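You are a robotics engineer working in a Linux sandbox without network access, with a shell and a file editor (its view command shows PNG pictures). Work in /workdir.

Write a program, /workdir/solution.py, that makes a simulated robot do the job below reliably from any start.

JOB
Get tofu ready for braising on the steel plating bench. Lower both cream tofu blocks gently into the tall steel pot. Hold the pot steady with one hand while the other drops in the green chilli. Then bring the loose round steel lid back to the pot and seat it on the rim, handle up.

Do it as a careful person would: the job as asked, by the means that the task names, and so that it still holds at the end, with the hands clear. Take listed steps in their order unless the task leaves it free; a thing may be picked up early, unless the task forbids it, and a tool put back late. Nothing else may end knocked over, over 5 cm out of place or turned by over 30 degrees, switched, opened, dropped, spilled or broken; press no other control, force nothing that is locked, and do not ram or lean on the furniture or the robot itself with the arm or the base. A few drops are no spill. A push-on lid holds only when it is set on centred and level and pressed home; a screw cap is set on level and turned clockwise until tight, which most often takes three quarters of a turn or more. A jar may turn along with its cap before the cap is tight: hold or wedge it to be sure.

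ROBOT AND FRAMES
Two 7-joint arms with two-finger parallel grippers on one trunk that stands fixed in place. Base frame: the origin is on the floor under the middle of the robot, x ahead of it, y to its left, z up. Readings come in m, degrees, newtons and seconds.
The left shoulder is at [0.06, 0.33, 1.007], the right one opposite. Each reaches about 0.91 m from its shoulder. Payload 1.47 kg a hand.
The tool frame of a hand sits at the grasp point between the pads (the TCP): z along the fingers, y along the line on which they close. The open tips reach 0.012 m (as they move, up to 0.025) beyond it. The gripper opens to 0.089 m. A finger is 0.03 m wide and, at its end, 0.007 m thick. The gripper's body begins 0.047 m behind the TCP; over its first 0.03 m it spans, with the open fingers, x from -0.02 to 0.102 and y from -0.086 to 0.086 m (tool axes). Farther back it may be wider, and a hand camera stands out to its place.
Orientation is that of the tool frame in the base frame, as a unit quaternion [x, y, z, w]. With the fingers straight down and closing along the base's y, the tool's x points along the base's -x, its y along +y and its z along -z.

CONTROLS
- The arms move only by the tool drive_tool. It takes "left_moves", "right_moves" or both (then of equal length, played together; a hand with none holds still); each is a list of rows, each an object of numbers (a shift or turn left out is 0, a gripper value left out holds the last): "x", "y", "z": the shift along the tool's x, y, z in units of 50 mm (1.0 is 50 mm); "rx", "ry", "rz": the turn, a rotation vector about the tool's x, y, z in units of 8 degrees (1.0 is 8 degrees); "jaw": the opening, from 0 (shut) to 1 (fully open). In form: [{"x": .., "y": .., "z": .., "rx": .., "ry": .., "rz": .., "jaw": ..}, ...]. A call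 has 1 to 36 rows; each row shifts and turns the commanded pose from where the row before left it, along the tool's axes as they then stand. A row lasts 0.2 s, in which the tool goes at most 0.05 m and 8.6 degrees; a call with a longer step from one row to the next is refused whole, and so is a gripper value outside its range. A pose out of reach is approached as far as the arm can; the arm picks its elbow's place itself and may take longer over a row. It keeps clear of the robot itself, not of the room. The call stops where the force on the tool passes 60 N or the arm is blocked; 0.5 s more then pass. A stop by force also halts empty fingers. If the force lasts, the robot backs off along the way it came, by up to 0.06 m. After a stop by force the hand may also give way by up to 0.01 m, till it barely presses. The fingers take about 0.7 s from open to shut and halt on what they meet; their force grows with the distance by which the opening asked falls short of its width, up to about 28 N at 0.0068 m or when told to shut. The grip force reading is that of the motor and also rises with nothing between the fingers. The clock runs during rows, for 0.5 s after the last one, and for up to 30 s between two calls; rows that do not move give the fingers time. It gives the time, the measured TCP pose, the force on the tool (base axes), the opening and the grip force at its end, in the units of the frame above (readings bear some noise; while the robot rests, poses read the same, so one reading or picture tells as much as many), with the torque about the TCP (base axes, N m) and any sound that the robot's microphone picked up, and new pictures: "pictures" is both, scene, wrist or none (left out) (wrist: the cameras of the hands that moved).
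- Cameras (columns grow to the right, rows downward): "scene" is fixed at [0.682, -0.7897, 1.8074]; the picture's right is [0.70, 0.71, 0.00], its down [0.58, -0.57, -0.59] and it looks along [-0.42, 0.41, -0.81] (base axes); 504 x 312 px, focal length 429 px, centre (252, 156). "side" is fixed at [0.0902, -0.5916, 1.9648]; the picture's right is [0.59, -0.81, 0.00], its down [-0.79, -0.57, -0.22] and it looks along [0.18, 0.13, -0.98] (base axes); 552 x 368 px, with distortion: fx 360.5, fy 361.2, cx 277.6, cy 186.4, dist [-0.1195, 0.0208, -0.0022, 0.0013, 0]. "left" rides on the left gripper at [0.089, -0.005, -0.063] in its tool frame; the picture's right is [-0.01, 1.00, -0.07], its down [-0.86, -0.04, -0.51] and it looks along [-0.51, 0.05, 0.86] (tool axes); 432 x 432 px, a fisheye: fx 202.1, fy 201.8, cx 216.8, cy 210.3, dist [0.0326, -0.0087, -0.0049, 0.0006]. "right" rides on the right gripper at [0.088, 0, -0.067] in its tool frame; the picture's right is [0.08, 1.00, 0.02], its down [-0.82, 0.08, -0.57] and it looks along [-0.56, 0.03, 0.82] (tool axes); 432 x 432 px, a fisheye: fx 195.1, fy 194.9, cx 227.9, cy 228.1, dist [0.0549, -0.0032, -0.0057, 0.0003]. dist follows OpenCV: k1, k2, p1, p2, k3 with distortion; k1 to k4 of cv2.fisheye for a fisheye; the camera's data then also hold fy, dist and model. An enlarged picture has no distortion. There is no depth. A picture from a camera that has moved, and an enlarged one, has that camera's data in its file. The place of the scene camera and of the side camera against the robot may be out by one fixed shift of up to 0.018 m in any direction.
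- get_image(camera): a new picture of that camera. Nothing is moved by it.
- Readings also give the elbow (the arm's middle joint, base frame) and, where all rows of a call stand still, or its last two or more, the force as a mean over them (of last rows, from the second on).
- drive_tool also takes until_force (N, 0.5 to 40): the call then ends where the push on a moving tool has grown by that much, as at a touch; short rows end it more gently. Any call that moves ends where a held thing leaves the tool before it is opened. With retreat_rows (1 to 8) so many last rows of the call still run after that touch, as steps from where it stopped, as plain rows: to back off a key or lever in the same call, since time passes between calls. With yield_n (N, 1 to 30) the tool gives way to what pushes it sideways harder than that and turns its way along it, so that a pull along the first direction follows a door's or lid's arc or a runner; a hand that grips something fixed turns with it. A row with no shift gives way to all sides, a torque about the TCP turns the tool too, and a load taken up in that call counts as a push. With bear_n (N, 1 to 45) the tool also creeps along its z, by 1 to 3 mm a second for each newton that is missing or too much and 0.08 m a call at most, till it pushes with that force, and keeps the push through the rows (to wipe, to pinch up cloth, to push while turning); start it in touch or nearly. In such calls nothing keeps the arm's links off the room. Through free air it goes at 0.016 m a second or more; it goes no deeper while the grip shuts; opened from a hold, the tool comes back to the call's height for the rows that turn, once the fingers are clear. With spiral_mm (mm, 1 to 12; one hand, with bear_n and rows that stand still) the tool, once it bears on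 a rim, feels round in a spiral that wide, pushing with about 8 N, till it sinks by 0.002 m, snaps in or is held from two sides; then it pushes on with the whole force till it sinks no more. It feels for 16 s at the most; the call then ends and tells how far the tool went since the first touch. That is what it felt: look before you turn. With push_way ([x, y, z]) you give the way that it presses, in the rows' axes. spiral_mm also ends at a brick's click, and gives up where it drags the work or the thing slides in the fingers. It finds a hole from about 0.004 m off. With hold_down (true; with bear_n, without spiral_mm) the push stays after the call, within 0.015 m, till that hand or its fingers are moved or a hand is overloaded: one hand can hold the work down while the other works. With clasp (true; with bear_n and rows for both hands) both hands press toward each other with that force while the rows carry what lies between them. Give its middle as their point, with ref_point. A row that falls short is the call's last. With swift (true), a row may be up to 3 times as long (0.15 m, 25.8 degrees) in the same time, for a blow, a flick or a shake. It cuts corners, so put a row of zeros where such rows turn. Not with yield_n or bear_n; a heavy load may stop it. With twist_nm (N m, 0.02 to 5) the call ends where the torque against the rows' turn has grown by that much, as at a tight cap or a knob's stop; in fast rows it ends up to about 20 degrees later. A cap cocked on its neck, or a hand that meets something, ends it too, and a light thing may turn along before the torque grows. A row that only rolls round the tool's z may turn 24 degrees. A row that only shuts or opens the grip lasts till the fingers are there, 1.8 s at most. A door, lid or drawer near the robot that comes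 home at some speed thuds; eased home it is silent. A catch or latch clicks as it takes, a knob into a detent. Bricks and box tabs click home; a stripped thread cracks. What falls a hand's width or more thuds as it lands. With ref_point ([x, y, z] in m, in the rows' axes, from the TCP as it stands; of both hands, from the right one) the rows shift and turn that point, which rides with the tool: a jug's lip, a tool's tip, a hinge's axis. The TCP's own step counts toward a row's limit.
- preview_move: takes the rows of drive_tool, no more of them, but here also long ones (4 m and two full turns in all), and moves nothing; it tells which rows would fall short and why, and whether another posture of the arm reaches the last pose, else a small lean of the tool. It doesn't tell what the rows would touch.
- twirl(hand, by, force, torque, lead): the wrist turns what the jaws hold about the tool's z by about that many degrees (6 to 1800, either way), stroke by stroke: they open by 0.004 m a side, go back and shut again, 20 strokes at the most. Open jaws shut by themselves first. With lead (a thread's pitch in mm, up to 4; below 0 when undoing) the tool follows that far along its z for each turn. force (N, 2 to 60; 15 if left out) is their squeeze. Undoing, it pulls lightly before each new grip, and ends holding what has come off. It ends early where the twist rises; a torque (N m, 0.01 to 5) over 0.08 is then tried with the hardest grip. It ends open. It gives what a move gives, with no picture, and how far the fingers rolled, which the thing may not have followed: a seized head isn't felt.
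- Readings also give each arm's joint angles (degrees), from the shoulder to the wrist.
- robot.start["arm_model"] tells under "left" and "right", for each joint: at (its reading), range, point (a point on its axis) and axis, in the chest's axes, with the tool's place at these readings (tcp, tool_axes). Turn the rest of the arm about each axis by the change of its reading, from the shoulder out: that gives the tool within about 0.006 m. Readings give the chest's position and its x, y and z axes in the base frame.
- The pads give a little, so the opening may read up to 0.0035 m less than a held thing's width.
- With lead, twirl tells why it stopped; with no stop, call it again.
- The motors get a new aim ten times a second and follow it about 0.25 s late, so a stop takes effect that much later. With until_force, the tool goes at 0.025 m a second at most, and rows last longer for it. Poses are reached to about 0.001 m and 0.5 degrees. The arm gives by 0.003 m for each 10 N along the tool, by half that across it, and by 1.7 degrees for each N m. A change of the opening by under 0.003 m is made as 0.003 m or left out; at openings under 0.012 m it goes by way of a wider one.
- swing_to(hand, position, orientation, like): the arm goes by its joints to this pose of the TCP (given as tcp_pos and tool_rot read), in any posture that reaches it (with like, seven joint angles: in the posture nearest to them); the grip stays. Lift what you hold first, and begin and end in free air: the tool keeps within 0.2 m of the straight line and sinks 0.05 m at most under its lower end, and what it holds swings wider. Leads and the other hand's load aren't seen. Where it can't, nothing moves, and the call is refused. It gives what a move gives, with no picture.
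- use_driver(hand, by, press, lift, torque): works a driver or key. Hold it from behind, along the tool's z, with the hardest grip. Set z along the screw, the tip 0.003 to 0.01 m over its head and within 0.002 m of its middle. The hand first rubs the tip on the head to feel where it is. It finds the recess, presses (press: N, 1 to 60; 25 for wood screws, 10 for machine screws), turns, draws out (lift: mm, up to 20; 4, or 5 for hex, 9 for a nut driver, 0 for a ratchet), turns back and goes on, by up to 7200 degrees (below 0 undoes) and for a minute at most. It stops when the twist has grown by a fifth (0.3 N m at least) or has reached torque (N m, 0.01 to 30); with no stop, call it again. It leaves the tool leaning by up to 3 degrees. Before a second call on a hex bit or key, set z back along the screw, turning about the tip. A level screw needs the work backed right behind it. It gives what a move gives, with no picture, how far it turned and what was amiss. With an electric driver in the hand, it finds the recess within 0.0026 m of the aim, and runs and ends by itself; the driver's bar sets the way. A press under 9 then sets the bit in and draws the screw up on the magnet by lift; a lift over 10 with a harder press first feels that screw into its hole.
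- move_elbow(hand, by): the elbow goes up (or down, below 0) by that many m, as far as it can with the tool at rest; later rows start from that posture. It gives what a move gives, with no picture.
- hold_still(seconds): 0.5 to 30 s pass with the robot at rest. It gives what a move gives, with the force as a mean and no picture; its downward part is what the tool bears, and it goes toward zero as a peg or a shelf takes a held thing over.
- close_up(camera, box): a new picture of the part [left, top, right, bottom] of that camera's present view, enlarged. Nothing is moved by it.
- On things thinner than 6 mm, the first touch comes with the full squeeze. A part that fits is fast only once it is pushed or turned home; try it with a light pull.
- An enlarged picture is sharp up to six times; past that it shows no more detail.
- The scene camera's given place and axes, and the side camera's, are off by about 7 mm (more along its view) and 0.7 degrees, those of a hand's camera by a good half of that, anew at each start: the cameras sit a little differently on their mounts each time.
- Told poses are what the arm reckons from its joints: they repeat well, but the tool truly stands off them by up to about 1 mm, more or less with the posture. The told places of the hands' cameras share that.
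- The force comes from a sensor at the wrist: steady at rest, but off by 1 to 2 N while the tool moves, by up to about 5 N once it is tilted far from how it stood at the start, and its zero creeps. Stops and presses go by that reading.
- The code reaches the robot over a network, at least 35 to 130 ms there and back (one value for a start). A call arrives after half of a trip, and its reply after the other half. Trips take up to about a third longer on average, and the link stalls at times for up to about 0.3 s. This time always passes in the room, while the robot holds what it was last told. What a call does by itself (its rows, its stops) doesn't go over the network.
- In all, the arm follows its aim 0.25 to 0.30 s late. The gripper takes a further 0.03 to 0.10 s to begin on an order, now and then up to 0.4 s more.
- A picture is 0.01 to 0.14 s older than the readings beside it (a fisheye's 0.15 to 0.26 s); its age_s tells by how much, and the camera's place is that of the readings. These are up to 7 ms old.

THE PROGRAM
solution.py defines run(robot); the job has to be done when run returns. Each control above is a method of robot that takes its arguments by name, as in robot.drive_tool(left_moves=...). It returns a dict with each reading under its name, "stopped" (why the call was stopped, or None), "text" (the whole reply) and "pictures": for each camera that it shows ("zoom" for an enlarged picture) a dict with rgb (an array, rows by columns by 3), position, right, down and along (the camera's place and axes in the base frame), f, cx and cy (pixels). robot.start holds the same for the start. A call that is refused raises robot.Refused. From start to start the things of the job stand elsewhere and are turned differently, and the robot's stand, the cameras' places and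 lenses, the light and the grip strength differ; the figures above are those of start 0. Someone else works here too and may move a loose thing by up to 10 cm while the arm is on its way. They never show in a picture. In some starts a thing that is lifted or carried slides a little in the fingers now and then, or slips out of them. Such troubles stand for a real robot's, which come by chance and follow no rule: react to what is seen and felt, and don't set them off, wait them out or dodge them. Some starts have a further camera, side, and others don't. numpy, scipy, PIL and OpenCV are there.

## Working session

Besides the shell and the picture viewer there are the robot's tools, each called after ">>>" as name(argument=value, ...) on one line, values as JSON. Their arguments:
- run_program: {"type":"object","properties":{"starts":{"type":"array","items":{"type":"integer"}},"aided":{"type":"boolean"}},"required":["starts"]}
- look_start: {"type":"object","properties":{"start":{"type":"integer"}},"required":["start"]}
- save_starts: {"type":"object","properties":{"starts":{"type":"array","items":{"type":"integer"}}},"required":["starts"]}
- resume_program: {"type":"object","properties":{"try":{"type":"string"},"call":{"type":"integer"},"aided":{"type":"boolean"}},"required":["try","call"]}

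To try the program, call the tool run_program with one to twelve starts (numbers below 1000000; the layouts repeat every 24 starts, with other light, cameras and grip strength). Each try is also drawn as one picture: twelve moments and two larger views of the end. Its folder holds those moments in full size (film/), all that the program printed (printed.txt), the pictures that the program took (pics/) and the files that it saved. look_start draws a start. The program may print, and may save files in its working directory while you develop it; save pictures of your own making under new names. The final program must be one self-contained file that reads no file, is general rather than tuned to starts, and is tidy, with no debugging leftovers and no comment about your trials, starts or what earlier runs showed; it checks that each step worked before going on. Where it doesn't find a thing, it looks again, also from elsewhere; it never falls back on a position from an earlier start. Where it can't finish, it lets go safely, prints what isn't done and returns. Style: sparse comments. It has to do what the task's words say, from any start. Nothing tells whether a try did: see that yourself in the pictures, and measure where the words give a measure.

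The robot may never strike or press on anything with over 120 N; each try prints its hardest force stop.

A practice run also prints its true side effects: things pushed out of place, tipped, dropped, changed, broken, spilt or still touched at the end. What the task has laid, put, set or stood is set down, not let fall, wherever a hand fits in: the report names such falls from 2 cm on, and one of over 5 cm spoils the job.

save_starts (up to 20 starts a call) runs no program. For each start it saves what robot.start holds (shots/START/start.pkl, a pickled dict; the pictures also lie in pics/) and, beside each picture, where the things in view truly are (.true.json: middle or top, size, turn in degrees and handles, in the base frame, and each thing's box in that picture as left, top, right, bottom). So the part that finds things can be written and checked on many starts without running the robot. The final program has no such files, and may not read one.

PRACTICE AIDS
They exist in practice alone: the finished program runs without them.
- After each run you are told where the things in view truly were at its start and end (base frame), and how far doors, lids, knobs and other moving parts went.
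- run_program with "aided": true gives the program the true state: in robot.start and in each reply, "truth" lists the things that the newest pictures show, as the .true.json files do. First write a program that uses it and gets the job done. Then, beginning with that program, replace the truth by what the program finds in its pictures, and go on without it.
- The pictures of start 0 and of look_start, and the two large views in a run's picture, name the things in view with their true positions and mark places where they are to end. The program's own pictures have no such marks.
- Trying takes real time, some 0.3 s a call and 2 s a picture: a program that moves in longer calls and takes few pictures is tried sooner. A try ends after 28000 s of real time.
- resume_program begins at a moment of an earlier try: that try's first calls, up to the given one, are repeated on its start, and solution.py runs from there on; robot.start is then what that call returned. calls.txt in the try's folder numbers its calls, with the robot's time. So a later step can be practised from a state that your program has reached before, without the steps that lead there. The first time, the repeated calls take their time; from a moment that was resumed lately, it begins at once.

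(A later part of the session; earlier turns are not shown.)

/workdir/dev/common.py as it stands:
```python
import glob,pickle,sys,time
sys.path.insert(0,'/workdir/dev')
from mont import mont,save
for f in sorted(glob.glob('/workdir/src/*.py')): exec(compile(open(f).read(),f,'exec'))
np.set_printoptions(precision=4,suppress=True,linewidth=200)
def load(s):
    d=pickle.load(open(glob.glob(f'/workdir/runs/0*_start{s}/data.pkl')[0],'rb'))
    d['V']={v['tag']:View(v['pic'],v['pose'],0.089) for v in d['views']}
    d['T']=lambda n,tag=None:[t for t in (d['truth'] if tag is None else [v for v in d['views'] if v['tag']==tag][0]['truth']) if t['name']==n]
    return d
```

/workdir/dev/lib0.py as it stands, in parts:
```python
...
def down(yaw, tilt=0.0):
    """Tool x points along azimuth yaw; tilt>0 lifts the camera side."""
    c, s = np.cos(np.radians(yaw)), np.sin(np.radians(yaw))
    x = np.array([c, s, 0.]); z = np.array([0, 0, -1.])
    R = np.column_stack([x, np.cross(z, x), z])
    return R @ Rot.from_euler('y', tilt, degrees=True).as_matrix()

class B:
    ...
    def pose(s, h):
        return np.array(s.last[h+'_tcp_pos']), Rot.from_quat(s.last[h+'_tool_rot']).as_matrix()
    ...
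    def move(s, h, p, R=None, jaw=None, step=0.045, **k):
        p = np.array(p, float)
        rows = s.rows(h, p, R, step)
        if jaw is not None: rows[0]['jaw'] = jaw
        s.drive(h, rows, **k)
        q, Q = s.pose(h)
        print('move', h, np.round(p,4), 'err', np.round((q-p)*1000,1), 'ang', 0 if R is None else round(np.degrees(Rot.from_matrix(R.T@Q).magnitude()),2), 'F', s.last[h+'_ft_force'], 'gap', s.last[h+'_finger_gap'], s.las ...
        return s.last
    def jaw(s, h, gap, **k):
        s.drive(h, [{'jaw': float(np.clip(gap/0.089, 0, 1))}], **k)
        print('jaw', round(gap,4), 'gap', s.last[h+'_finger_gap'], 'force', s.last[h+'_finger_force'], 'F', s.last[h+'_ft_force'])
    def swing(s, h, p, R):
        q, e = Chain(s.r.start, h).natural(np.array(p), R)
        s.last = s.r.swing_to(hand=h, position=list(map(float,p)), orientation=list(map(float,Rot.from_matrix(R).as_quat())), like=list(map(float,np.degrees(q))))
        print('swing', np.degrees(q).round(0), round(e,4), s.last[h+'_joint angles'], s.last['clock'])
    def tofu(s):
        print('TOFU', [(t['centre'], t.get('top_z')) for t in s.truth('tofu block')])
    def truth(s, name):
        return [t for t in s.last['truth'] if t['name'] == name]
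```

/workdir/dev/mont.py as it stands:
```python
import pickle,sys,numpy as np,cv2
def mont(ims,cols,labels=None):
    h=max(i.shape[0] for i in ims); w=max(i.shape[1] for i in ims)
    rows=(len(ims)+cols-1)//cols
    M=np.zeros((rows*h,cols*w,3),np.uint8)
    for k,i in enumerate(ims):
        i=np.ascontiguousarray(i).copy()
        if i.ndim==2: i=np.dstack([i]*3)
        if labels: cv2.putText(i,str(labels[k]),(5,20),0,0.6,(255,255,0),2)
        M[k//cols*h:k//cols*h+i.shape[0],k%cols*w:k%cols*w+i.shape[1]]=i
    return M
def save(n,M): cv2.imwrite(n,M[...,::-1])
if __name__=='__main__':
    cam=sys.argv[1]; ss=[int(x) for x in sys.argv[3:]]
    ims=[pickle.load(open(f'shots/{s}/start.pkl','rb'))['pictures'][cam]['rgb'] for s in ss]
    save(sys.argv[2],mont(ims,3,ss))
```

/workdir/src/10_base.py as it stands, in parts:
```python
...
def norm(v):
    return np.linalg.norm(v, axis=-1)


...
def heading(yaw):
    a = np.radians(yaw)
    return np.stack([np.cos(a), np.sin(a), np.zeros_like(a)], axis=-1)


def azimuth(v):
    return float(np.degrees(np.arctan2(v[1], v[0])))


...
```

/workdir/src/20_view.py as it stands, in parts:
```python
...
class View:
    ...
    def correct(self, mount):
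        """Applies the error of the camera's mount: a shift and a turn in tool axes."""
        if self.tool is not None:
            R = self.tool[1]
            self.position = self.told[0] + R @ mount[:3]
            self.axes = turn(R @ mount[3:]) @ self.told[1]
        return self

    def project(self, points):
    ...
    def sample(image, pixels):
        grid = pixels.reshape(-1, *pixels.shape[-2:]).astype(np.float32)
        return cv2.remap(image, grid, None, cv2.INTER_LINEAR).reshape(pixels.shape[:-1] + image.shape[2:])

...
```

View /workdir/v/a.png

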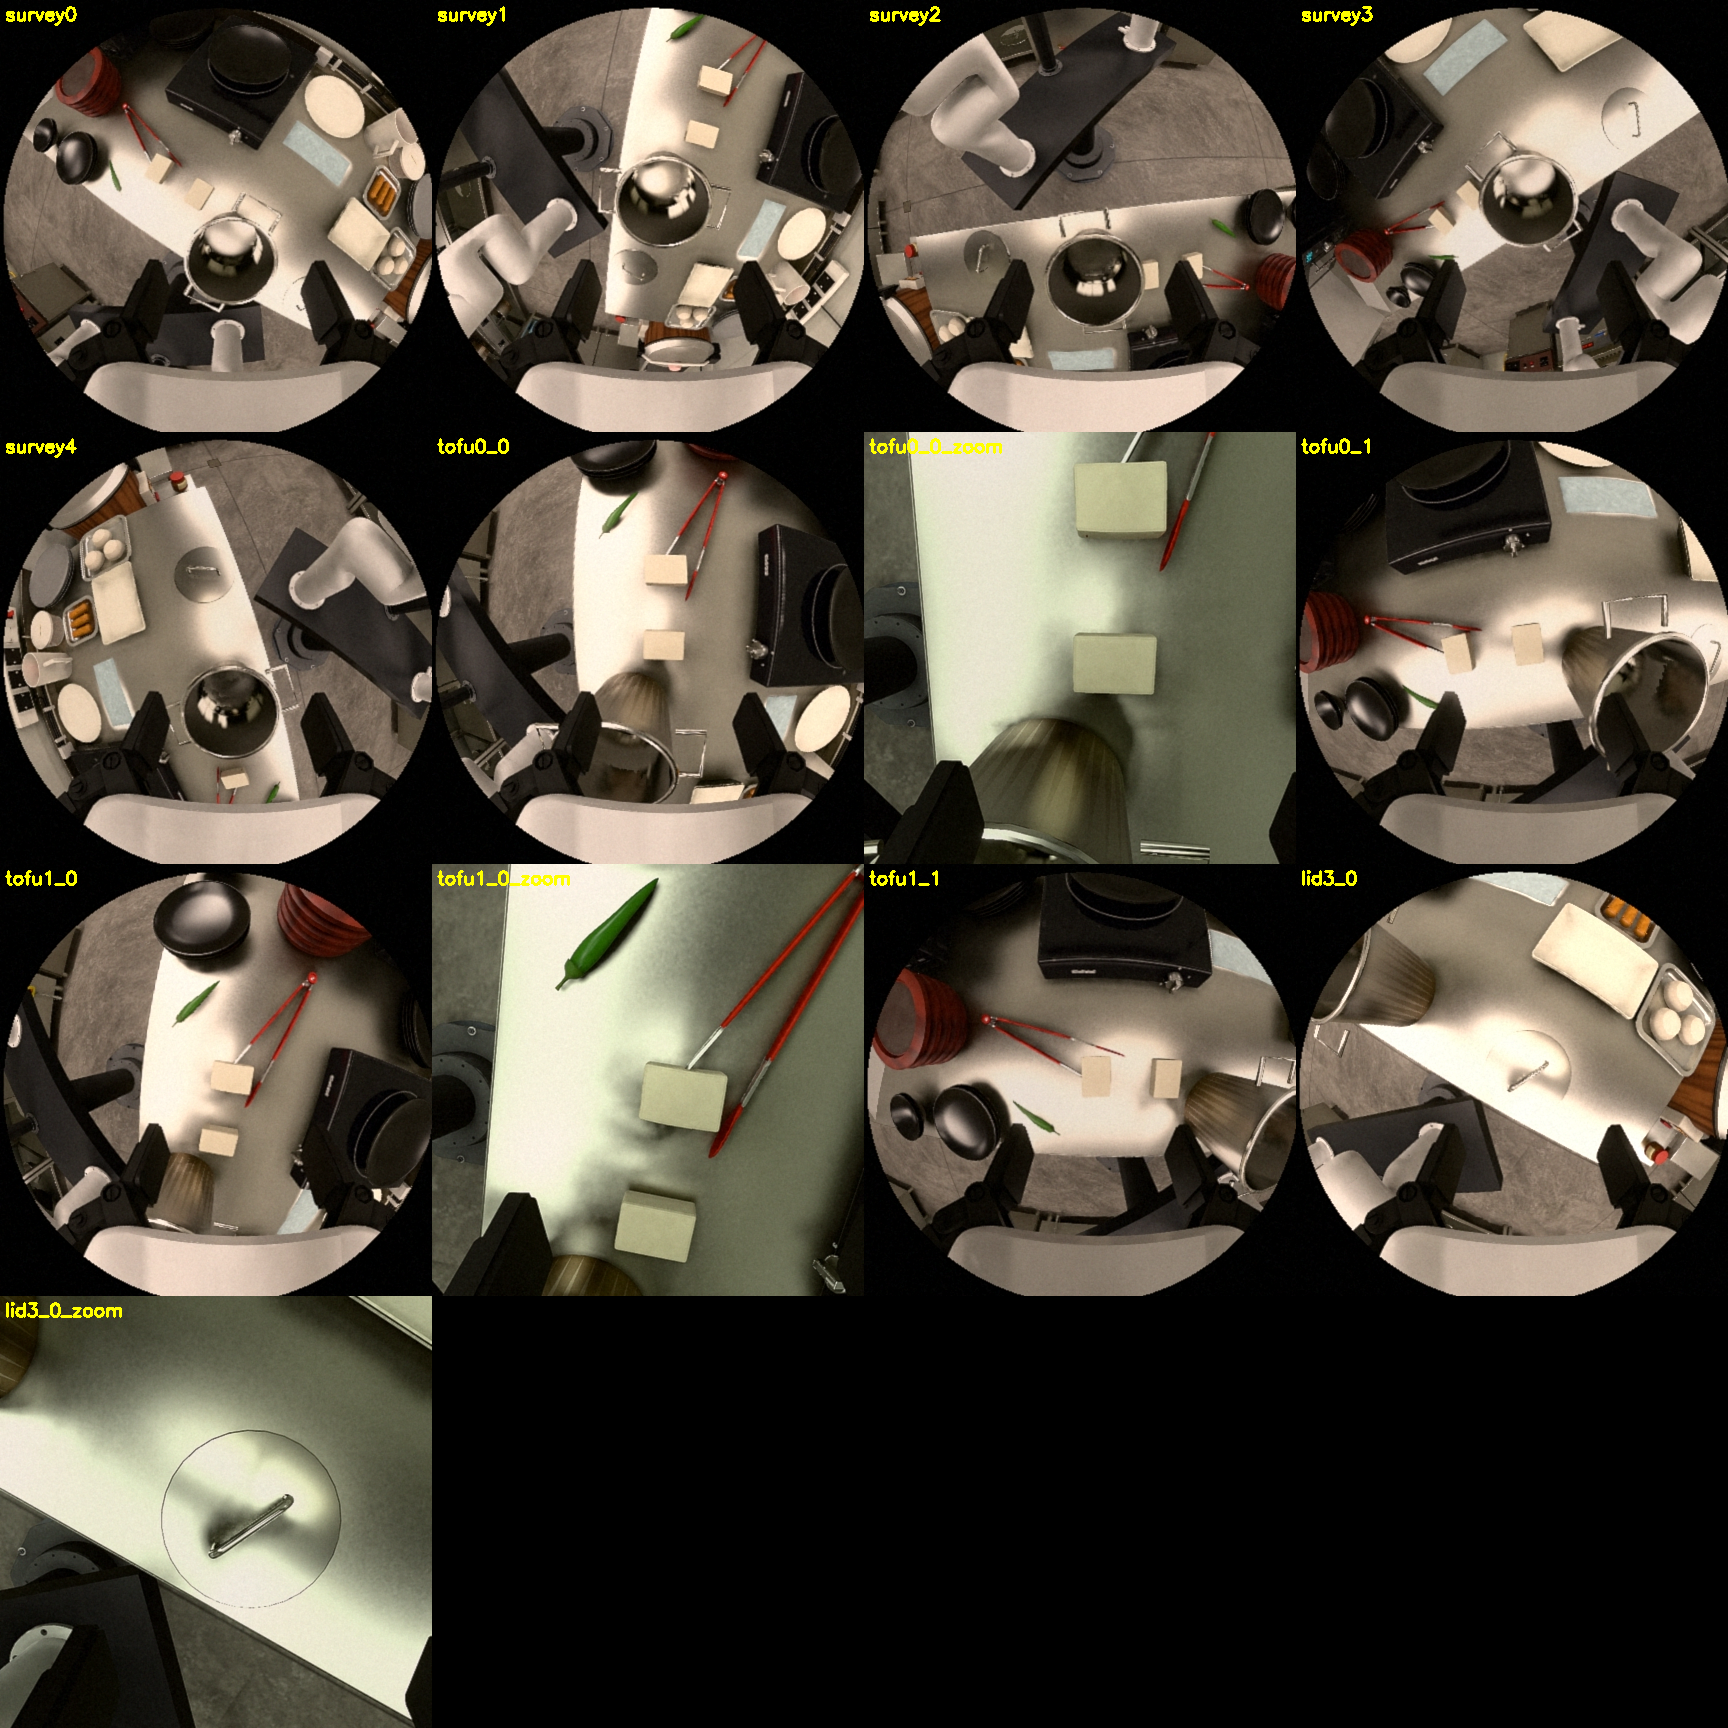

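```bash
cd /workdir/dev && cat > t_tongs.py <<'E'
from common import *
ims=[];L=[]
for s in range(120,144):
    d=load(s); V=d['V']; m=pickle.load(open(f'/tmp/mount{s}.pkl','rb'))
    pot=np.array(d['T']('soup pot')[0]['centre'])
    T=d['T']('tofu block'); k=int(np.argmax([norm(np.array(t['centre'])-pot) for t in T])); t=T[k]
    v=V.get(f'tofu{k}_0_zoom') or V[f'tofu{1-k}_0']; v.correct(m)
    c=np.array(t['corners']); a=c[1]-c[0]; e=c[2]-c[1]
    if norm(a)<norm(e): a=e
    yaw=azimuth(a); ctr=np.array(t['centre'])
    if heading(yaw)@ctr<0: yaw+=180
    g=np.arange(-0.11,0.11,0.0008); A,B=np.meshgrid(g,-g)
    P=ctr+A[...,None]*heading(yaw)+B[...,None]*heading(yaw+90)
    im=v.sample(v.rgb,v.project(P)).copy()
    cv2.rectangle(im,(int(0.076/.0008),int(0.086/.0008)),(int(0.144/.0008),int(0.134/.0008)),(0,0,255),1)
    ims.append(im);L.append(s-120)
save('../v/a.png',mont(ims,6,L))
E
python3 t_tongs.py; mkdir -p /workdir/cache; cp /tmp/mount*.pkl /workdir/cache/
```

```text
(no output)
```

View /workdir/v/a.png

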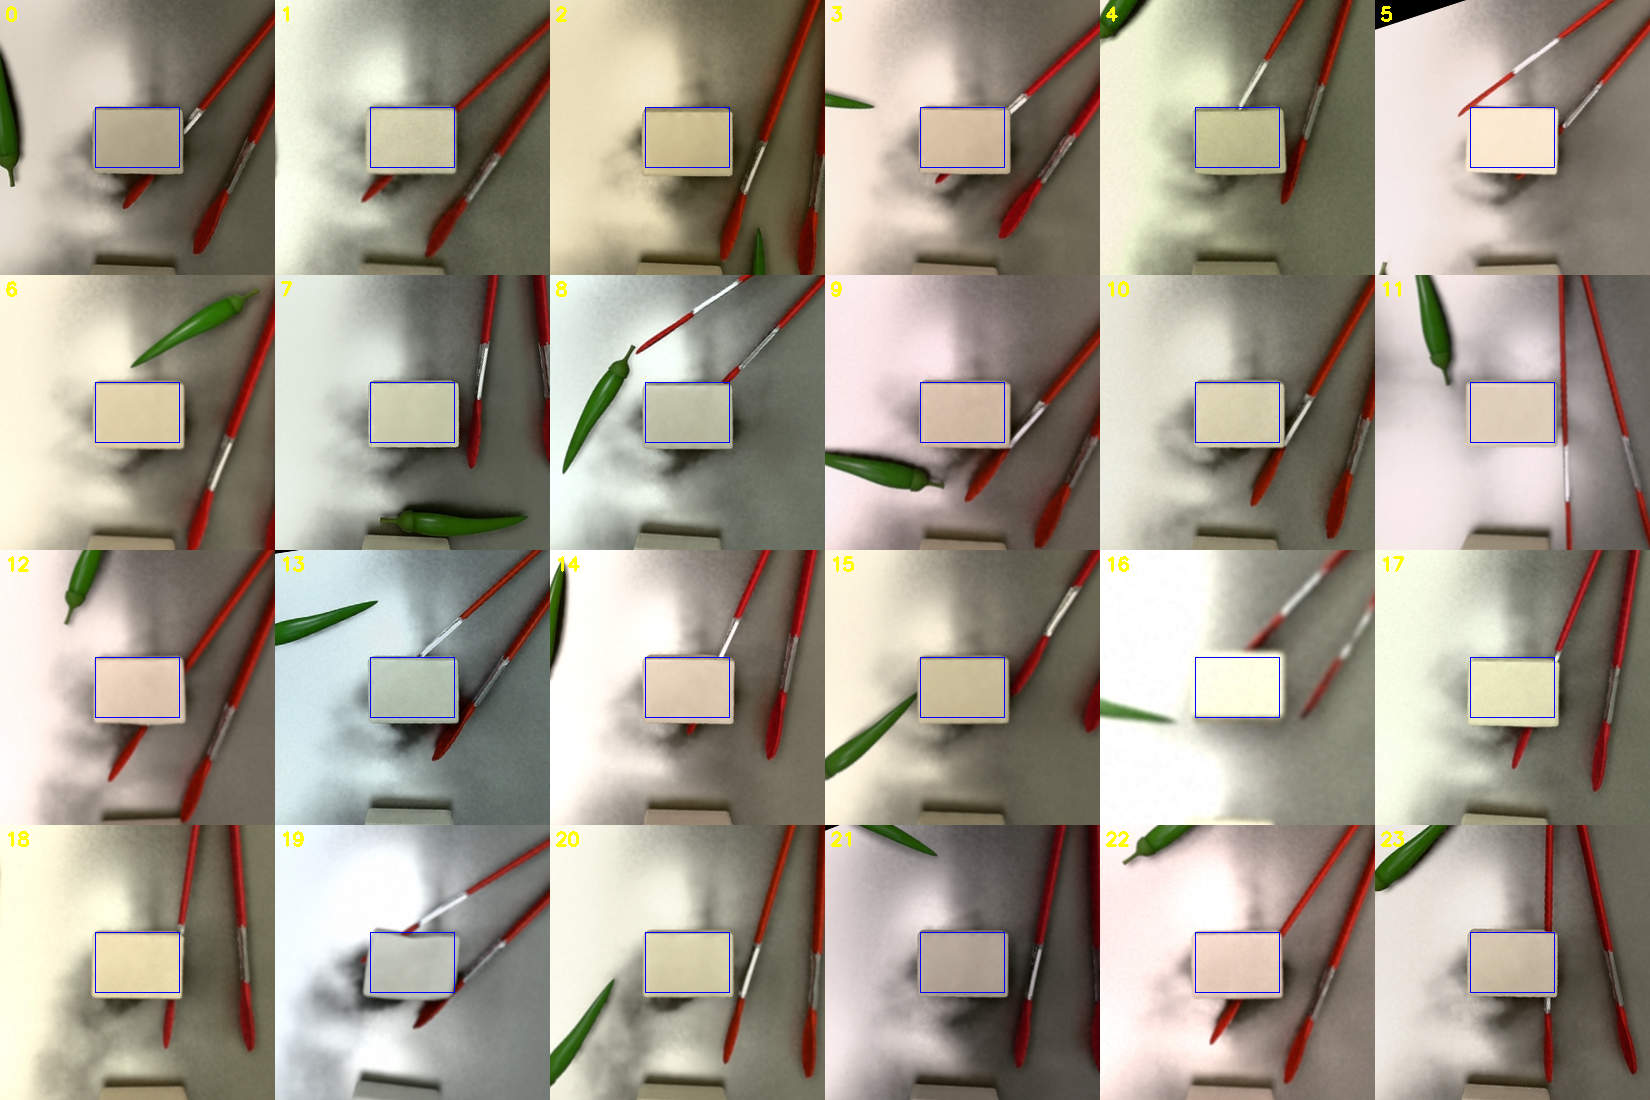

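```bash
cd /workdir && cat > dev/e6.py <<'E'
import sys
def axes(t):
    c = np.array(t['corners']); a = c[1]-c[0]; e = c[2]-c[1]
    if np.linalg.norm(a) < np.linalg.norm(e): a, e = e, a
    yaw = np.degrees(np.arctan2(a[1], a[0]))
    return yaw+180 if np.cos(np.radians(yaw+45)) < 0 else yaw
SPEC={(0.657,-0.239):('w',-0.016,0.062),(0.648,-0.2):('w',-0.02,0.062),(0.597,-0.347):('w',0.0,0.085),(0.629,-0.252):('w',0.008,0.06),(0.612,-0.323):('w',-0.012,0.085),(0.623,-0.277):('w',0.0,0.089),(0.642,-0.262):('l',0.0,0.089)}
def run(robot):
    sys.stdout=open('log.txt','w')
    b = B(robot); h='right'
    pot = b.truth('soup pot')[0]; tofus = sorted(b.truth('tofu block'), key=lambda t: np.linalg.norm(np.array(t['centre'])-pot['centre']))
    bench = pot['foot_top_z'][0]
    b.swing('left', [0.33, 0.33, 1.25], down(10))
    t = tofus[1]; yaw = axes(t); ctr = np.array(t['centre'])
    kind,off,op=SPEC[min(SPEC,key=lambda k:np.linalg.norm(ctr[:2]-k))]
    w=0.048 if kind=='w' else 0.068
    R = down(yaw if kind=='w' else yaw+90)
    tcp=ctr+off*R[:,0]; tcp[2]=bench+0.006+(0.023 if kind=='w' else 0.019)
    b.swing(h, [tcp[0], tcp[1], 1.1], R); b.jaw(h,op)
    P=[]
    def snap():
        P.append(robot.close_up(camera=h,box=[106,130,326,350])['pictures']['zoom']['rgb'])
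    b.move(h, tcp+[0,0,0.05], R); snap()
    b.move(h, tcp, R, step=0.003, until_force=2); snap()
    tcp=b.pose(h)[0]+[0,0,0.001]; print('tcp over bench',tcp[2]-bench)
    b.move(h,tcp,R)
    for g in (w+0.008,w+0.004,w,w-0.004): b.jaw(h,g)
    snap()
    for dz in (0.01,0.02,0.04,0.08):
        b.move(h, tcp+[0,0,dz], R, step=0.005)
    snap(); b.last=dict(b.last,**robot.get_image(camera='scene')); b.tofu()
    b.move(h, tcp+[-0.06,-0.02,0.08], R, step=0.01)
    b.move(h, tcp+[-0.06,-0.02,-0.003], R, step=0.003, until_force=1.5); snap()
    b.jaw(h,w+0.015)
    b.move(h, tcp+[-0.03,0,0.1], R); snap()
    cv2.imwrite('strip.png',np.hstack([cv2.resize(p,(280,280)) for p in P])[...,::-1])
E
cat dev/lib0.py dev/kin0.py dev/e6.py > solution.py
```

```text
(no output)
```

>>> run_program(starts=[0,1,4,5,12,14,19], aided=true)

```text
start 0: the program ran to its end; ended at 36 s after 25 calls; force stops 0; side effects: none; picture: runs/012_start0/film.png
truly, at the start (base frame, m): tofu block middle [0.524, -0.366, 0.834]; soup pot middle [0.385, -0.459, 0.909], turned 83.0 degrees; tofu block middle [0.623, -0.277, 0.834]; chilli middle [0.562, -0.183, 0.829], turned -128.0 degrees; pot lid middle [0.065, -0.669, 0.839], turned -112.0 degrees
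truly, at the end (base frame, m): tofu block middle [0.524, -0.366, 0.834]; soup pot middle [0.385, -0.459, 0.909], turned 83.0 degrees; tofu block middle [0.637, -0.275, 0.834]; chilli middle [0.562, -0.183, 0.829], turned -128.0 degrees; pot lid middle [0.065, -0.669, 0.839], turned -112.0 degrees; tongs middle [0.731, -0.326, 0.834], turned -169.0 degrees; induction plate heat dial middle [0.636, -0.492, 0.855], turned to 210.0 degrees (shut 210.0, open 0.0); side plate middle [0.772, 0.0, 0.854], turned 111.0 degrees; sizzle board middle [0.927, -0.18, 0.927], turned 152.0 degrees; side plate middle [0.772, 0.0, 0.843], turned -107.0 degrees; sizzle board middle [0.926, -0.179, 0.903], turned 151.0 degrees; side plate middle [0.773, -0.001, 0.832], turned 106.0 degrees; side plate middle [0.586, -0.275, 0.609], turned 85.0 degrees; sizzle board middle [0.926, -0.18, 0.879], turned 151.0 degrees; sizzle board middle [0.925, -0.18, 0.855], turned 151.0 degrees; sizzle board middle [0.926, -0.179, 0.831], turned 151.0 degrees
truly, parts that move: induction plate heat dial turns from 210 (shut) to 0 (open) degrees: 210 at the start, 210 to 210 on the way, 210 at the end

start 1: the program ran to its end; ended at 32 s after 25 calls; force stops 0; side effects: tongs was pushed out of place; picture: runs/012_start1/film.png
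truly, at the start (base frame, m): tofu block middle [0.534, -0.345, 0.827]; soup pot middle [0.403, -0.518, 0.902], turned 144.0 degrees; tofu block middle [0.629, -0.252, 0.827]; chilli middle [0.536, -0.165, 0.822], turned -124.0 degrees; pot lid middle [0.159, -0.637, 0.832], turned 115.0 degrees
truly, at the end (base frame, m): tofu block middle [0.533, -0.347, 0.827]; soup pot middle [0.403, -0.518, 0.902], turned 144.0 degrees; tofu block middle [0.56, -0.261, 0.828]; chilli middle [0.536, -0.165, 0.822], turned -124.0 degrees; pot lid middle [0.159, -0.637, 0.832], turned 115.0 degrees; tongs middle [0.635, -0.298, 0.842], turned -172.0 degrees; induction plate heat dial middle [0.652, -0.466, 0.849], turned to 210.0 degrees (shut 210.0, open 0.0); side plate middle [0.527, -0.257, 0.658], turned -160.0 degrees; side plate middle [0.527, -0.258, 0.647], turned 117.0 degrees; side plate middle [0.762, -0.002, 0.847], turned -151.0 degrees; side plate middle [0.527, -0.258, 0.636], turned 105.0 degrees; side plate middle [0.762, -0.002, 0.836], turned -9.0 degrees; side plate middle [0.763, -0.001, 0.825], turned -156.0 degrees; side plate middle [0.528, -0.258, 0.625], turned -138.0 degrees; side plate middle [0.527, -0.258, 0.614], turned -111.0 degrees; side plate middle [0.527, -0.258, 0.603], turned 27.0 degrees
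truly, parts that move: induction plate heat dial turns from 210 (shut) to 0 (open) degrees: 210 at the start, 210 to 210 on the way, 210 at the end

start 4: the program ran to its end; ended at 33 s after 25 calls; force stops 0; side effects: tongs was pushed out of place; picture: runs/012_start4/film.png
truly, at the start (base frame, m): tofu block middle [0.57, -0.334, 0.831]; soup pot middle [0.427, -0.389, 0.906], turned -38.0 degrees; tofu block middle [0.657, -0.239, 0.832]; chilli middle [0.671, -0.092, 0.826], turned -168.0 degrees; pot lid middle [0.208, -0.606, 0.836], turned -66.0 degrees
truly, at the end (base frame, m): tofu block middle [0.569, -0.339, 0.831]; soup pot middle [0.427, -0.389, 0.906], turned -38.0 degrees; tofu block middle [0.593, -0.254, 0.832]; chilli middle [0.671, -0.092, 0.826], turned -168.0 degrees; pot lid middle [0.208, -0.606, 0.836], turned -66.0 degrees; tongs middle [0.7, -0.245, 0.831], turned -156.0 degrees; induction plate heat dial middle [0.695, -0.447, 0.853], turned to 210.0 degrees (shut 210.0, open 0.0); side plate middle [0.764, 0.037, 0.851], turned 141.0 degrees; side plate middle [0.764, 0.036, 0.84], turned -77.0 degrees; side plate middle [0.765, 0.036, 0.83], turned 136.0 degrees; side plate middle [0.609, -0.247, 0.607], turned 54.0 degrees; side plate middle [0.61, -0.247, 0.585], turned -132.0 degrees; side plate middle [0.61, -0.247, 0.563], turned -81.0 degrees; induction plate middle [0.88, -0.506, 0.849], turned -132.0 degrees; sizzle plate middle [0.895, -0.52, 0.899], turned 138.0 degrees; sizzle board middle [0.78, -0.064, 0.614], turned -130.0 degrees
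truly, parts that move: induction plate heat dial turns from 210 (shut) to 0 (open) degrees: 210 at the start, 210 to 210 on the way, 210 at the end

start 5: the program ran to its end; ended at 39 s after 25 calls; force stops 0; side effects: none; picture: runs/012_start5/film.png
truly, at the start (base frame, m): tofu block middle [0.546, -0.352, 0.826]; soup pot middle [0.402, -0.486, 0.901], turned -34.0 degrees; tofu block middle [0.642, -0.262, 0.826]; chilli middle [0.44, -0.276, 0.821], turned 25.0 degrees; pot lid middle [0.114, -0.615, 0.831], turned 137.0 degrees
truly, at the end (base frame, m): tofu block middle [0.546, -0.352, 0.826]; soup pot middle [0.402, -0.486, 0.901], turned -34.0 degrees; tofu block middle [0.633, -0.262, 0.826]; chilli middle [0.44, -0.276, 0.821], turned 25.0 degrees; pot lid middle [0.114, -0.615, 0.831], turned 137.0 degrees; tongs middle [0.746, -0.273, 0.826], turned 177.0 degrees; induction plate heat dial middle [0.66, -0.476, 0.848], turned to 210.0 degrees (shut 210.0, open 0.0); side plate middle [0.784, 0.022, 0.846], turned 134.0 degrees; side plate middle [0.784, 0.022, 0.835], turned -84.0 degrees; side plate middle [0.785, 0.022, 0.824], turned 129.0 degrees; sizzle board middle [0.958, -0.15, 0.919], turned 173.0 degrees; sizzle board middle [0.957, -0.15, 0.895], turned 172.0 degrees; sizzle board middle [0.957, -0.151, 0.871], turned 172.0 degrees; sizzle board middle [0.957, -0.15, 0.847], turned 173.0 degrees; induction plate middle [0.838, -0.551, 0.843], turned -137.0 degrees; sizzle board middle [0.957, -0.149, 0.823], turned 172.0 degrees
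truly, parts that move: induction plate heat dial turns from 210 (shut) to 0 (open) degrees: 210 at the start, 210 to 210 on the way, 210 at the end

start 12: the program ran to its end; ended at 36 s after 25 calls; force stops 0; side effects: none; picture: runs/012_start12/film.png
truly, at the start (base frame, m): tofu block middle [0.508, -0.411, 0.844]; soup pot middle [0.401, -0.507, 0.919], turned -47.0 degrees; tofu block middle [0.612, -0.323, 0.845]; chilli middle [0.673, -0.225, 0.839], turned -160.0 degrees; pot lid middle [0.1, -0.675, 0.849], turned -179.0 degrees
truly, at the end (base frame, m): tofu block middle [0.508, -0.411, 0.844]; soup pot middle [0.401, -0.507, 0.919], turned -47.0 degrees; tofu block middle [0.627, -0.312, 0.845]; chilli middle [0.673, -0.225, 0.839], turned -160.0 degrees; pot lid middle [0.1, -0.675, 0.849], turned -179.0 degrees; tongs middle [0.694, -0.365, 0.844], turned -171.0 degrees; induction plate heat dial middle [0.618, -0.539, 0.866], turned to 210.0 degrees (shut 210.0, open 0.0); side plate middle [0.751, -0.065, 0.864], turned 169.0 degrees; side plate middle [0.751, -0.065, 0.853], turned -50.0 degrees; side plate middle [0.752, -0.065, 0.842], turned 164.0 degrees; sizzle board middle [0.939, -0.177, 0.937], turned 169.0 degrees; rice bowl middle [0.404, -0.427, 0.641], turned -9.0 degrees; sizzle board middle [0.938, -0.177, 0.913], turned 169.0 degrees; induction plate middle [0.794, -0.62, 0.862], turned -139.0 degrees; sizzle board middle [0.938, -0.178, 0.889], turned 169.0 degrees; sizzle plate middle [0.807, -0.636, 0.912], turned 131.0 degrees
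truly, parts that move: induction plate heat dial turns from 210 (shut) to 0 (open) degrees: 210 at the start, 210 to 210 on the way, 210 at the end

start 14: the program ran to its end; ended at 36 s after 25 calls; force stops 0; side effects: none; picture: runs/012_start14/film.png
truly, at the start (base frame, m): tofu block middle [0.565, -0.299, 0.827]; soup pot middle [0.385, -0.393, 0.902], turned -111.0 degrees; tofu block middle [0.648, -0.2, 0.829]; chilli middle [0.588, -0.092, 0.822], turned -142.0 degrees; pot lid middle [0.12, -0.682, 0.832], turned 57.0 degrees
truly, at the end (base frame, m): tofu block middle [0.565, -0.299, 0.827]; soup pot middle [0.385, -0.393, 0.902], turned -111.0 degrees; tofu block middle [0.638, -0.185, 0.828]; chilli middle [0.588, -0.092, 0.822], turned -142.0 degrees; pot lid middle [0.12, -0.682, 0.832], turned 57.0 degrees; tongs middle [0.753, -0.188, 0.827], turned -151.0 degrees; induction plate heat dial middle [0.692, -0.41, 0.849], turned to 210.0 degrees (shut 210.0, open 0.0); side plate middle [0.735, 0.069, 0.848], turned 169.0 degrees; side plate middle [0.735, 0.069, 0.837], turned -49.0 degrees; side plate middle [0.736, 0.069, 0.826], turned 164.0 degrees; sizzle board middle [0.724, -0.013, 0.61], turned -117.0 degrees; rice bowl middle [0.405, -0.341, 0.624], turned 88.0 degrees; induction plate middle [0.877, -0.466, 0.845], turned -131.0 degrees; sizzle board middle [0.723, -0.014, 0.586], turned -117.0 degrees; sizzle plate middle [0.892, -0.479, 0.896], turned 139.0 degrees; rice bowl middle [0.405, -0.341, 0.61], turned -30.0 degrees
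truly, parts that move: induction plate heat dial turns from 210 (shut) to 0 (open) degrees: 210 at the start, 210 to 210 on the way, 210 at the end

start 19: the program ran to its end; ended at 36 s after 25 calls; force stops 0; side effects: none; picture: runs/012_start19/film.png
truly, at the start (base frame, m): tofu block middle [0.5, -0.433, 0.83]; soup pot middle [0.415, -0.613, 0.905], turned 104.0 degrees; tofu block middle [0.597, -0.347, 0.831]; chilli middle [0.292, -0.469, 0.825], turned 42.0 degrees; pot lid middle [0.081, -0.67, 0.835], turned -156.0 degrees
truly, at the end (base frame, m): tofu block middle [0.5, -0.433, 0.83]; soup pot middle [0.415, -0.613, 0.905], turned 104.0 degrees; tofu block middle [0.603, -0.343, 0.831]; chilli middle [0.292, -0.469, 0.825], turned 42.0 degrees; pot lid middle [0.081, -0.67, 0.835], turned -156.0 degrees; tongs middle [0.704, -0.369, 0.83], turned 178.0 degrees; induction plate heat dial middle [0.61, -0.56, 0.852], turned to 210.0 degrees (shut 210.0, open 0.0); side plate middle [0.506, -0.349, 0.661], turned -135.0 degrees; side plate middle [0.506, -0.351, 0.65], turned 141.0 degrees; side plate middle [0.506, -0.35, 0.639], turned 130.0 degrees; side plate middle [0.507, -0.35, 0.628], turned -114.0 degrees; side plate middle [0.506, -0.35, 0.617], turned -87.0 degrees; side plate middle [0.762, -0.066, 0.85], turned 149.0 degrees; side plate middle [0.505, -0.35, 0.606], turned 52.0 degrees; side plate middle [0.762, -0.066, 0.839], turned -69.0 degrees; side plate middle [0.763, -0.066, 0.829], turned 144.0 degrees
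truly, parts that move: induction plate heat dial turns from 210 (shut) to 0 (open) degrees: 210 at the start, 210 to 210 on the way, 210 at the end
```

```bash
cd /workdir && python3 -c "
import cv2,numpy as np
cv2.imwrite('v/a.png',np.vstack([cv2.imread(f'runs/012_start{s}/strip.png') for s in (0,1,4,5,12,14,19)]))"; for s in 1 4 14 0; do echo == $s; cut -c1-130 runs/012_start$s/log.txt | sed 's/move right//; s/ang.* F/F/' | tail -n +5; done
```

```text
== 1
 [ 0.6349 -0.2574  0.841 ] err [ 0.3 -0.5 -1.3] F [0.5, -0.5, 0.3] gap 0.06 0.0 q [8, 28, -1, 99, 1, 51, 48]
tcp over bench 0.028699999999999948
 [ 0.6352 -0.2579  0.8407] err [-0.4  0.4  0.4] F [0.2, -0.5, 0.0] gap 0.06 0.0 q [8, 28, -1, 99, 1, 51, 48]
jaw 0.056 gap 0.0561 force 0.0 F [0.2, -0.4, 0.1]
jaw 0.052 gap 0.0519 force 0.0 F [0.2, -0.4, 0.1]
jaw 0.048 gap 0.0483 force 1.2 F [0.4, 0.0, 0.4]
jaw 0.044 gap 0.0453 force 4.0 F [-0.2, -0.2, 1.1]
 [ 0.6352 -0.2579  0.8507] err [-0.1 -1.  -1. ] F [-0.1, -0.6, -2.2] gap 0.0447 3.7 q [8, 27, -1, 99, 1, 52, 48
 [ 0.6352 -0.2579  0.8607] err [-0.6  0.3  0.4] F [0.4, -0.4, -2.2] gap 0.0447 3.6 q [8, 27, -1, 98, 1, 54, 48]
 [ 0.6352 -0.2579  0.8807] err [0.5 0.4 0.5] F [0.5, -0.6, -2.2] gap 0.0447 3.2 q [8, 25, -1, 97, 1, 57, 48]
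 [ 0.6352 -0.2579  0.9207] err [ 0.1 -0.4 -0.4] F [-0.1, -0.3, -2.3] gap 0.0444 3.1 q [8, 23, -1, 94, 0, 62, 48
TOFU [([0.534, -0.345, 0.827], 0.842), ([0.628, -0.252, 0.902], 0.927)]
 [ 0.5752 -0.2779  0.9207] err [-0.4 -0.2 -0.2] F [0.1, -0.2, -2.5] gap 0.0444 2.8 q [8, 11, -2, 110, 0, 57, 47
  STOPPED stopped in row 11 (right hand): the force on the tool changed by as much as was asked; the commanded pose now lies on th
 [ 0.5752 -0.2779  0.8377] err [ 0.1  0.4 55.7] F [0.2, -0.2, -1.7] gap 0.0444 2.9 q [8, 13, -2, 112, 0, 53, 47
jaw 0.063 gap 0.0624 force 0.1 F [0.1, -0.4, -0.1]
 [ 0.6052 -0.2579  0.9407] err [-0.7  0.  -1.3] F [0.2, -0.2, -0.2] gap 0.0624 0.0 q [9, 16, -1, 100, 0, 62, 49
== 4
 [ 0.645  -0.2284  0.845 ] err [-0.4 -1.3 -1.2] F [0.0, 0.0, -0.2] gap 0.062 0.1 q [9, 31, 0, 95, 0, 54, 51]
tcp over bench 0.028800000000000048
 [ 0.6446 -0.2297  0.8448] err [-0.1 -0.2  0.2] F [0.0, 0.0, -0.2] gap 0.062 0.1 q [9, 30, 0, 95, 0, 54, 51]
jaw 0.056 gap 0.056 force 0.8 F [0.0, 1.6, 0.4]
jaw 0.052 gap 0.0524 force 0.2 F [-0.3, 0.7, 0.5]
jaw 0.048 gap 0.0484 force 4.5 F [-1.2, 0.2, 2.2]
jaw 0.044 gap 0.046 force 6.5 F [-1.4, -0.4, 2.8]
 [ 0.6446 -0.2297  0.8548] err [ 0.4  0.3 -1.4] F [-0.3, -0.1, -1.8] gap 0.0448 4.3 q [9, 30, 0, 95, 0, 54, 51]
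 [ 0.6446 -0.2297  0.8648] err [0.5 0.3 0.3] F [-0.2, -0.2, -2.0] gap 0.0448 3.7 q [9, 29, 0, 94, 0, 56, 50]
 [ 0.6446 -0.2297  0.8848] err [-0.2 -0.9  0.4] F [-0.2, -0.2, -2.0] gap 0.0448 4.1 q [9, 27, 0, 93, 0, 58, 51]
 [ 0.6446 -0.2297  0.9248] err [-0.2  0.5 -0.6] F [-0.4, -0.2, -1.8] gap 0.0444 3.4 q [10, 26, 0, 89, 0, 65, 51
TOFU [([0.57, -0.334, 0.831], 0.846), ([0.659, -0.241, 0.899], 0.928)]
 [ 0.5846 -0.2497  0.9248] err [-0.3  0.9 -0.2] F [0.0, 0.0, -1.9] gap 0.0444 3.5 q [9, 13, 0, 106, 0, 59, 49]
  STOPPED stopped in row 11 (right hand): the force on the tool changed by as much as was asked; the commanded pose now lies on th
 [ 0.5846 -0.2497  0.8418] err [ 0.1  0.7 56.5] F [0.2, -0.1, -1.4] gap 0.0448 3.2 q [9, 15, 0, 108, 0, 55, 49]
jaw 0.063 gap 0.0628 force 0.2 F [-0.1, -0.1, -0.1]
 [ 0.6146 -0.2297  0.9448] err [-0.8 -0.4 -0.1] F [0.2, 0.0, -0.4] gap 0.0628 0.1 q [10, 19, 0, 96, 0, 65, 51]
== 14
 [ 0.6326 -0.1873  0.841 ] err [-1.  -0.1 -1.4] F [0.4, 0.0, 0.1] gap 0.0621 0.1 q [13, 30, 0, 96, 0, 52, 53]
tcp over bench 0.02859999999999996
 [ 0.6316 -0.1874  0.8406] err [0.  0.4 0.6] F [0.1, 0.0, 0.1] gap 0.0621 0.1 q [14, 30, 0, 96, 0, 52, 53]
jaw 0.056 gap 0.0559 force 0.0 F [0.2, -0.2, 0.2]
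jaw 0.052 gap 0.052 force 0.2 F [0.4, 0.0, 0.2]
jaw 0.048 gap 0.0483 force 1.1 F [0.4, 0.3, 0.4]
jaw 0.044 gap 0.0453 force 2.8 F [0.1, 1.1, 1.1]
 [ 0.6316 -0.1874  0.8506] err [-0.4 -0.3 -1.2] F [0.8, 0.1, -1.9] gap 0.0449 2.0 q [14, 29, 0, 96, 0, 53, 53]
 [ 0.6316 -0.1874  0.8606] err [0.7 0.2 0.8] F [0.4, -0.2, -1.4] gap 0.0449 2.8 q [14, 28, 0, 95, 0, 55, 53]
 [ 0.6316 -0.1874  0.8806] err [-0.6 -0.1  0.1] F [0.5, -0.3, -1.6] gap 0.0449 2.4 q [13, 27, 0, 94, 0, 58, 53]
  STOPPED stopped in row 8 (right hand): the held thing left the tool; the commanded pose is now the measured one
 [ 0.6316 -0.1874  0.9206] err [ 0.1  0.5 -1.6] F [0.5, 0.2, -0.1] gap 0.0439 0.1 q [14, 25, 0, 91, 0, 63, 53]
TOFU [([0.565, -0.299, 0.827], 0.842), ([0.637, -0.185, 0.828], 0.844)]
 [ 0.5716 -0.2074  0.9206] err [-0.4 -0.1 -0.6] F [0.4, -0.3, -0.1] gap 0.0439 0.0 q [13, 13, 0, 108, 0, 58, 53
 [ 0.5716 -0.2074  0.8376] err [-0.   0.3  2.1] F [0.3, -0.2, 0.0] gap 0.0439 0.1 q [13, 19, 0, 113, 0, 46, 52]
jaw 0.063 gap 0.0628 force 0.0 F [-0.6, -0.4, 0.1]
 [ 0.6016 -0.1874  0.9406] err [-0.1  0.7 -0.1] F [0.7, -0.2, 0.0] gap 0.0628 0.1 q [14, 18, 0, 97, 0, 63, 54]
== 0
  STOPPED stopped in row 15 (right hand): the force on the tool changed by as much as was asked; the commanded pose now lies on th
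 [ 0.623 -0.277  0.848] err [-0.8  0.6 12.7] F [0.1, -0.2, 0.9] gap 0.0888 0.1 q [7, 24, -2, 102, 1, 52, 50]
tcp over bench 0.04270000000000007
 [ 0.6222 -0.2764  0.8617] err [ 0.1 -0.1  0. ] F [-0.1, -0.3, 0.6] gap 0.0888 0.1 q [7, 24, -2, 102, 1, 52, 50
jaw 0.056 gap 0.058 force 5.9 F [-7.6, -2.3, 12.8]
jaw 0.052 gap 0.0547 force 7.7 F [-10.6, -2.4, 14.6]
jaw 0.048 gap 0.0499 force 6.1 F [-8.7, -1.4, 15.5]
jaw 0.044 gap 0.0467 force 7.6 F [-12.4, -0.6, 16.8]
 [ 0.6222 -0.2764  0.8717] err [ 0.7  0.5 -0.6] F [-10.1, -0.1, 14.3] gap 0.046 5.6 q [7, 23, -2, 101, 1, 54, 5
 [ 0.6222 -0.2764  0.8817] err [ 1.3  0.1 -9.1] F [0.0, 0.5, 0.4] gap 0.0439 0.0 q [7, 23, -2, 102, 1, 53, 50]
 [ 0.6222 -0.2764  0.9017] err [ 0.1 -0.2  0.9] F [-0.1, 0.0, 0.4] gap 0.0439 0.1 q [7, 21, -2, 99, 1, 58, 50]
 [ 0.6222 -0.2764  0.9417] err [-0.9 -0.5  0.1] F [-0.4, -0.5, -0.1] gap 0.0439 0.0 q [7, 18, -2, 96, 0, 64, 51
TOFU [([0.524, -0.366, 0.834], 0.848), ([0.638, -0.275, 0.834], 0.849)]
 [ 0.5622 -0.2964  0.9417] err [ 0.7 -0.3 -0.6] F [0.0, -0.2, 0.2] gap 0.0439 0.0 q [6, 7, -3, 111, 0, 60, 49]
 [ 0.5622 -0.2964  0.8587] err [ 0.6 -0.1  1.6] F [0.3, 0.0, 0.6] gap 0.0439 0.0 q [7, 13, -3, 118, 0, 47, 49]
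jaw 0.063 gap 0.0628 force 0.0 F [0.2, 0.0, 0.4]
 [ 0.5922 -0.2764  0.9617] err [-0.7 -0.6 -0.1] F [0.2, -0.5, 0.3] gap 0.0628 0.0 q [8, 12, -2, 102, 0, 65, 51]
```

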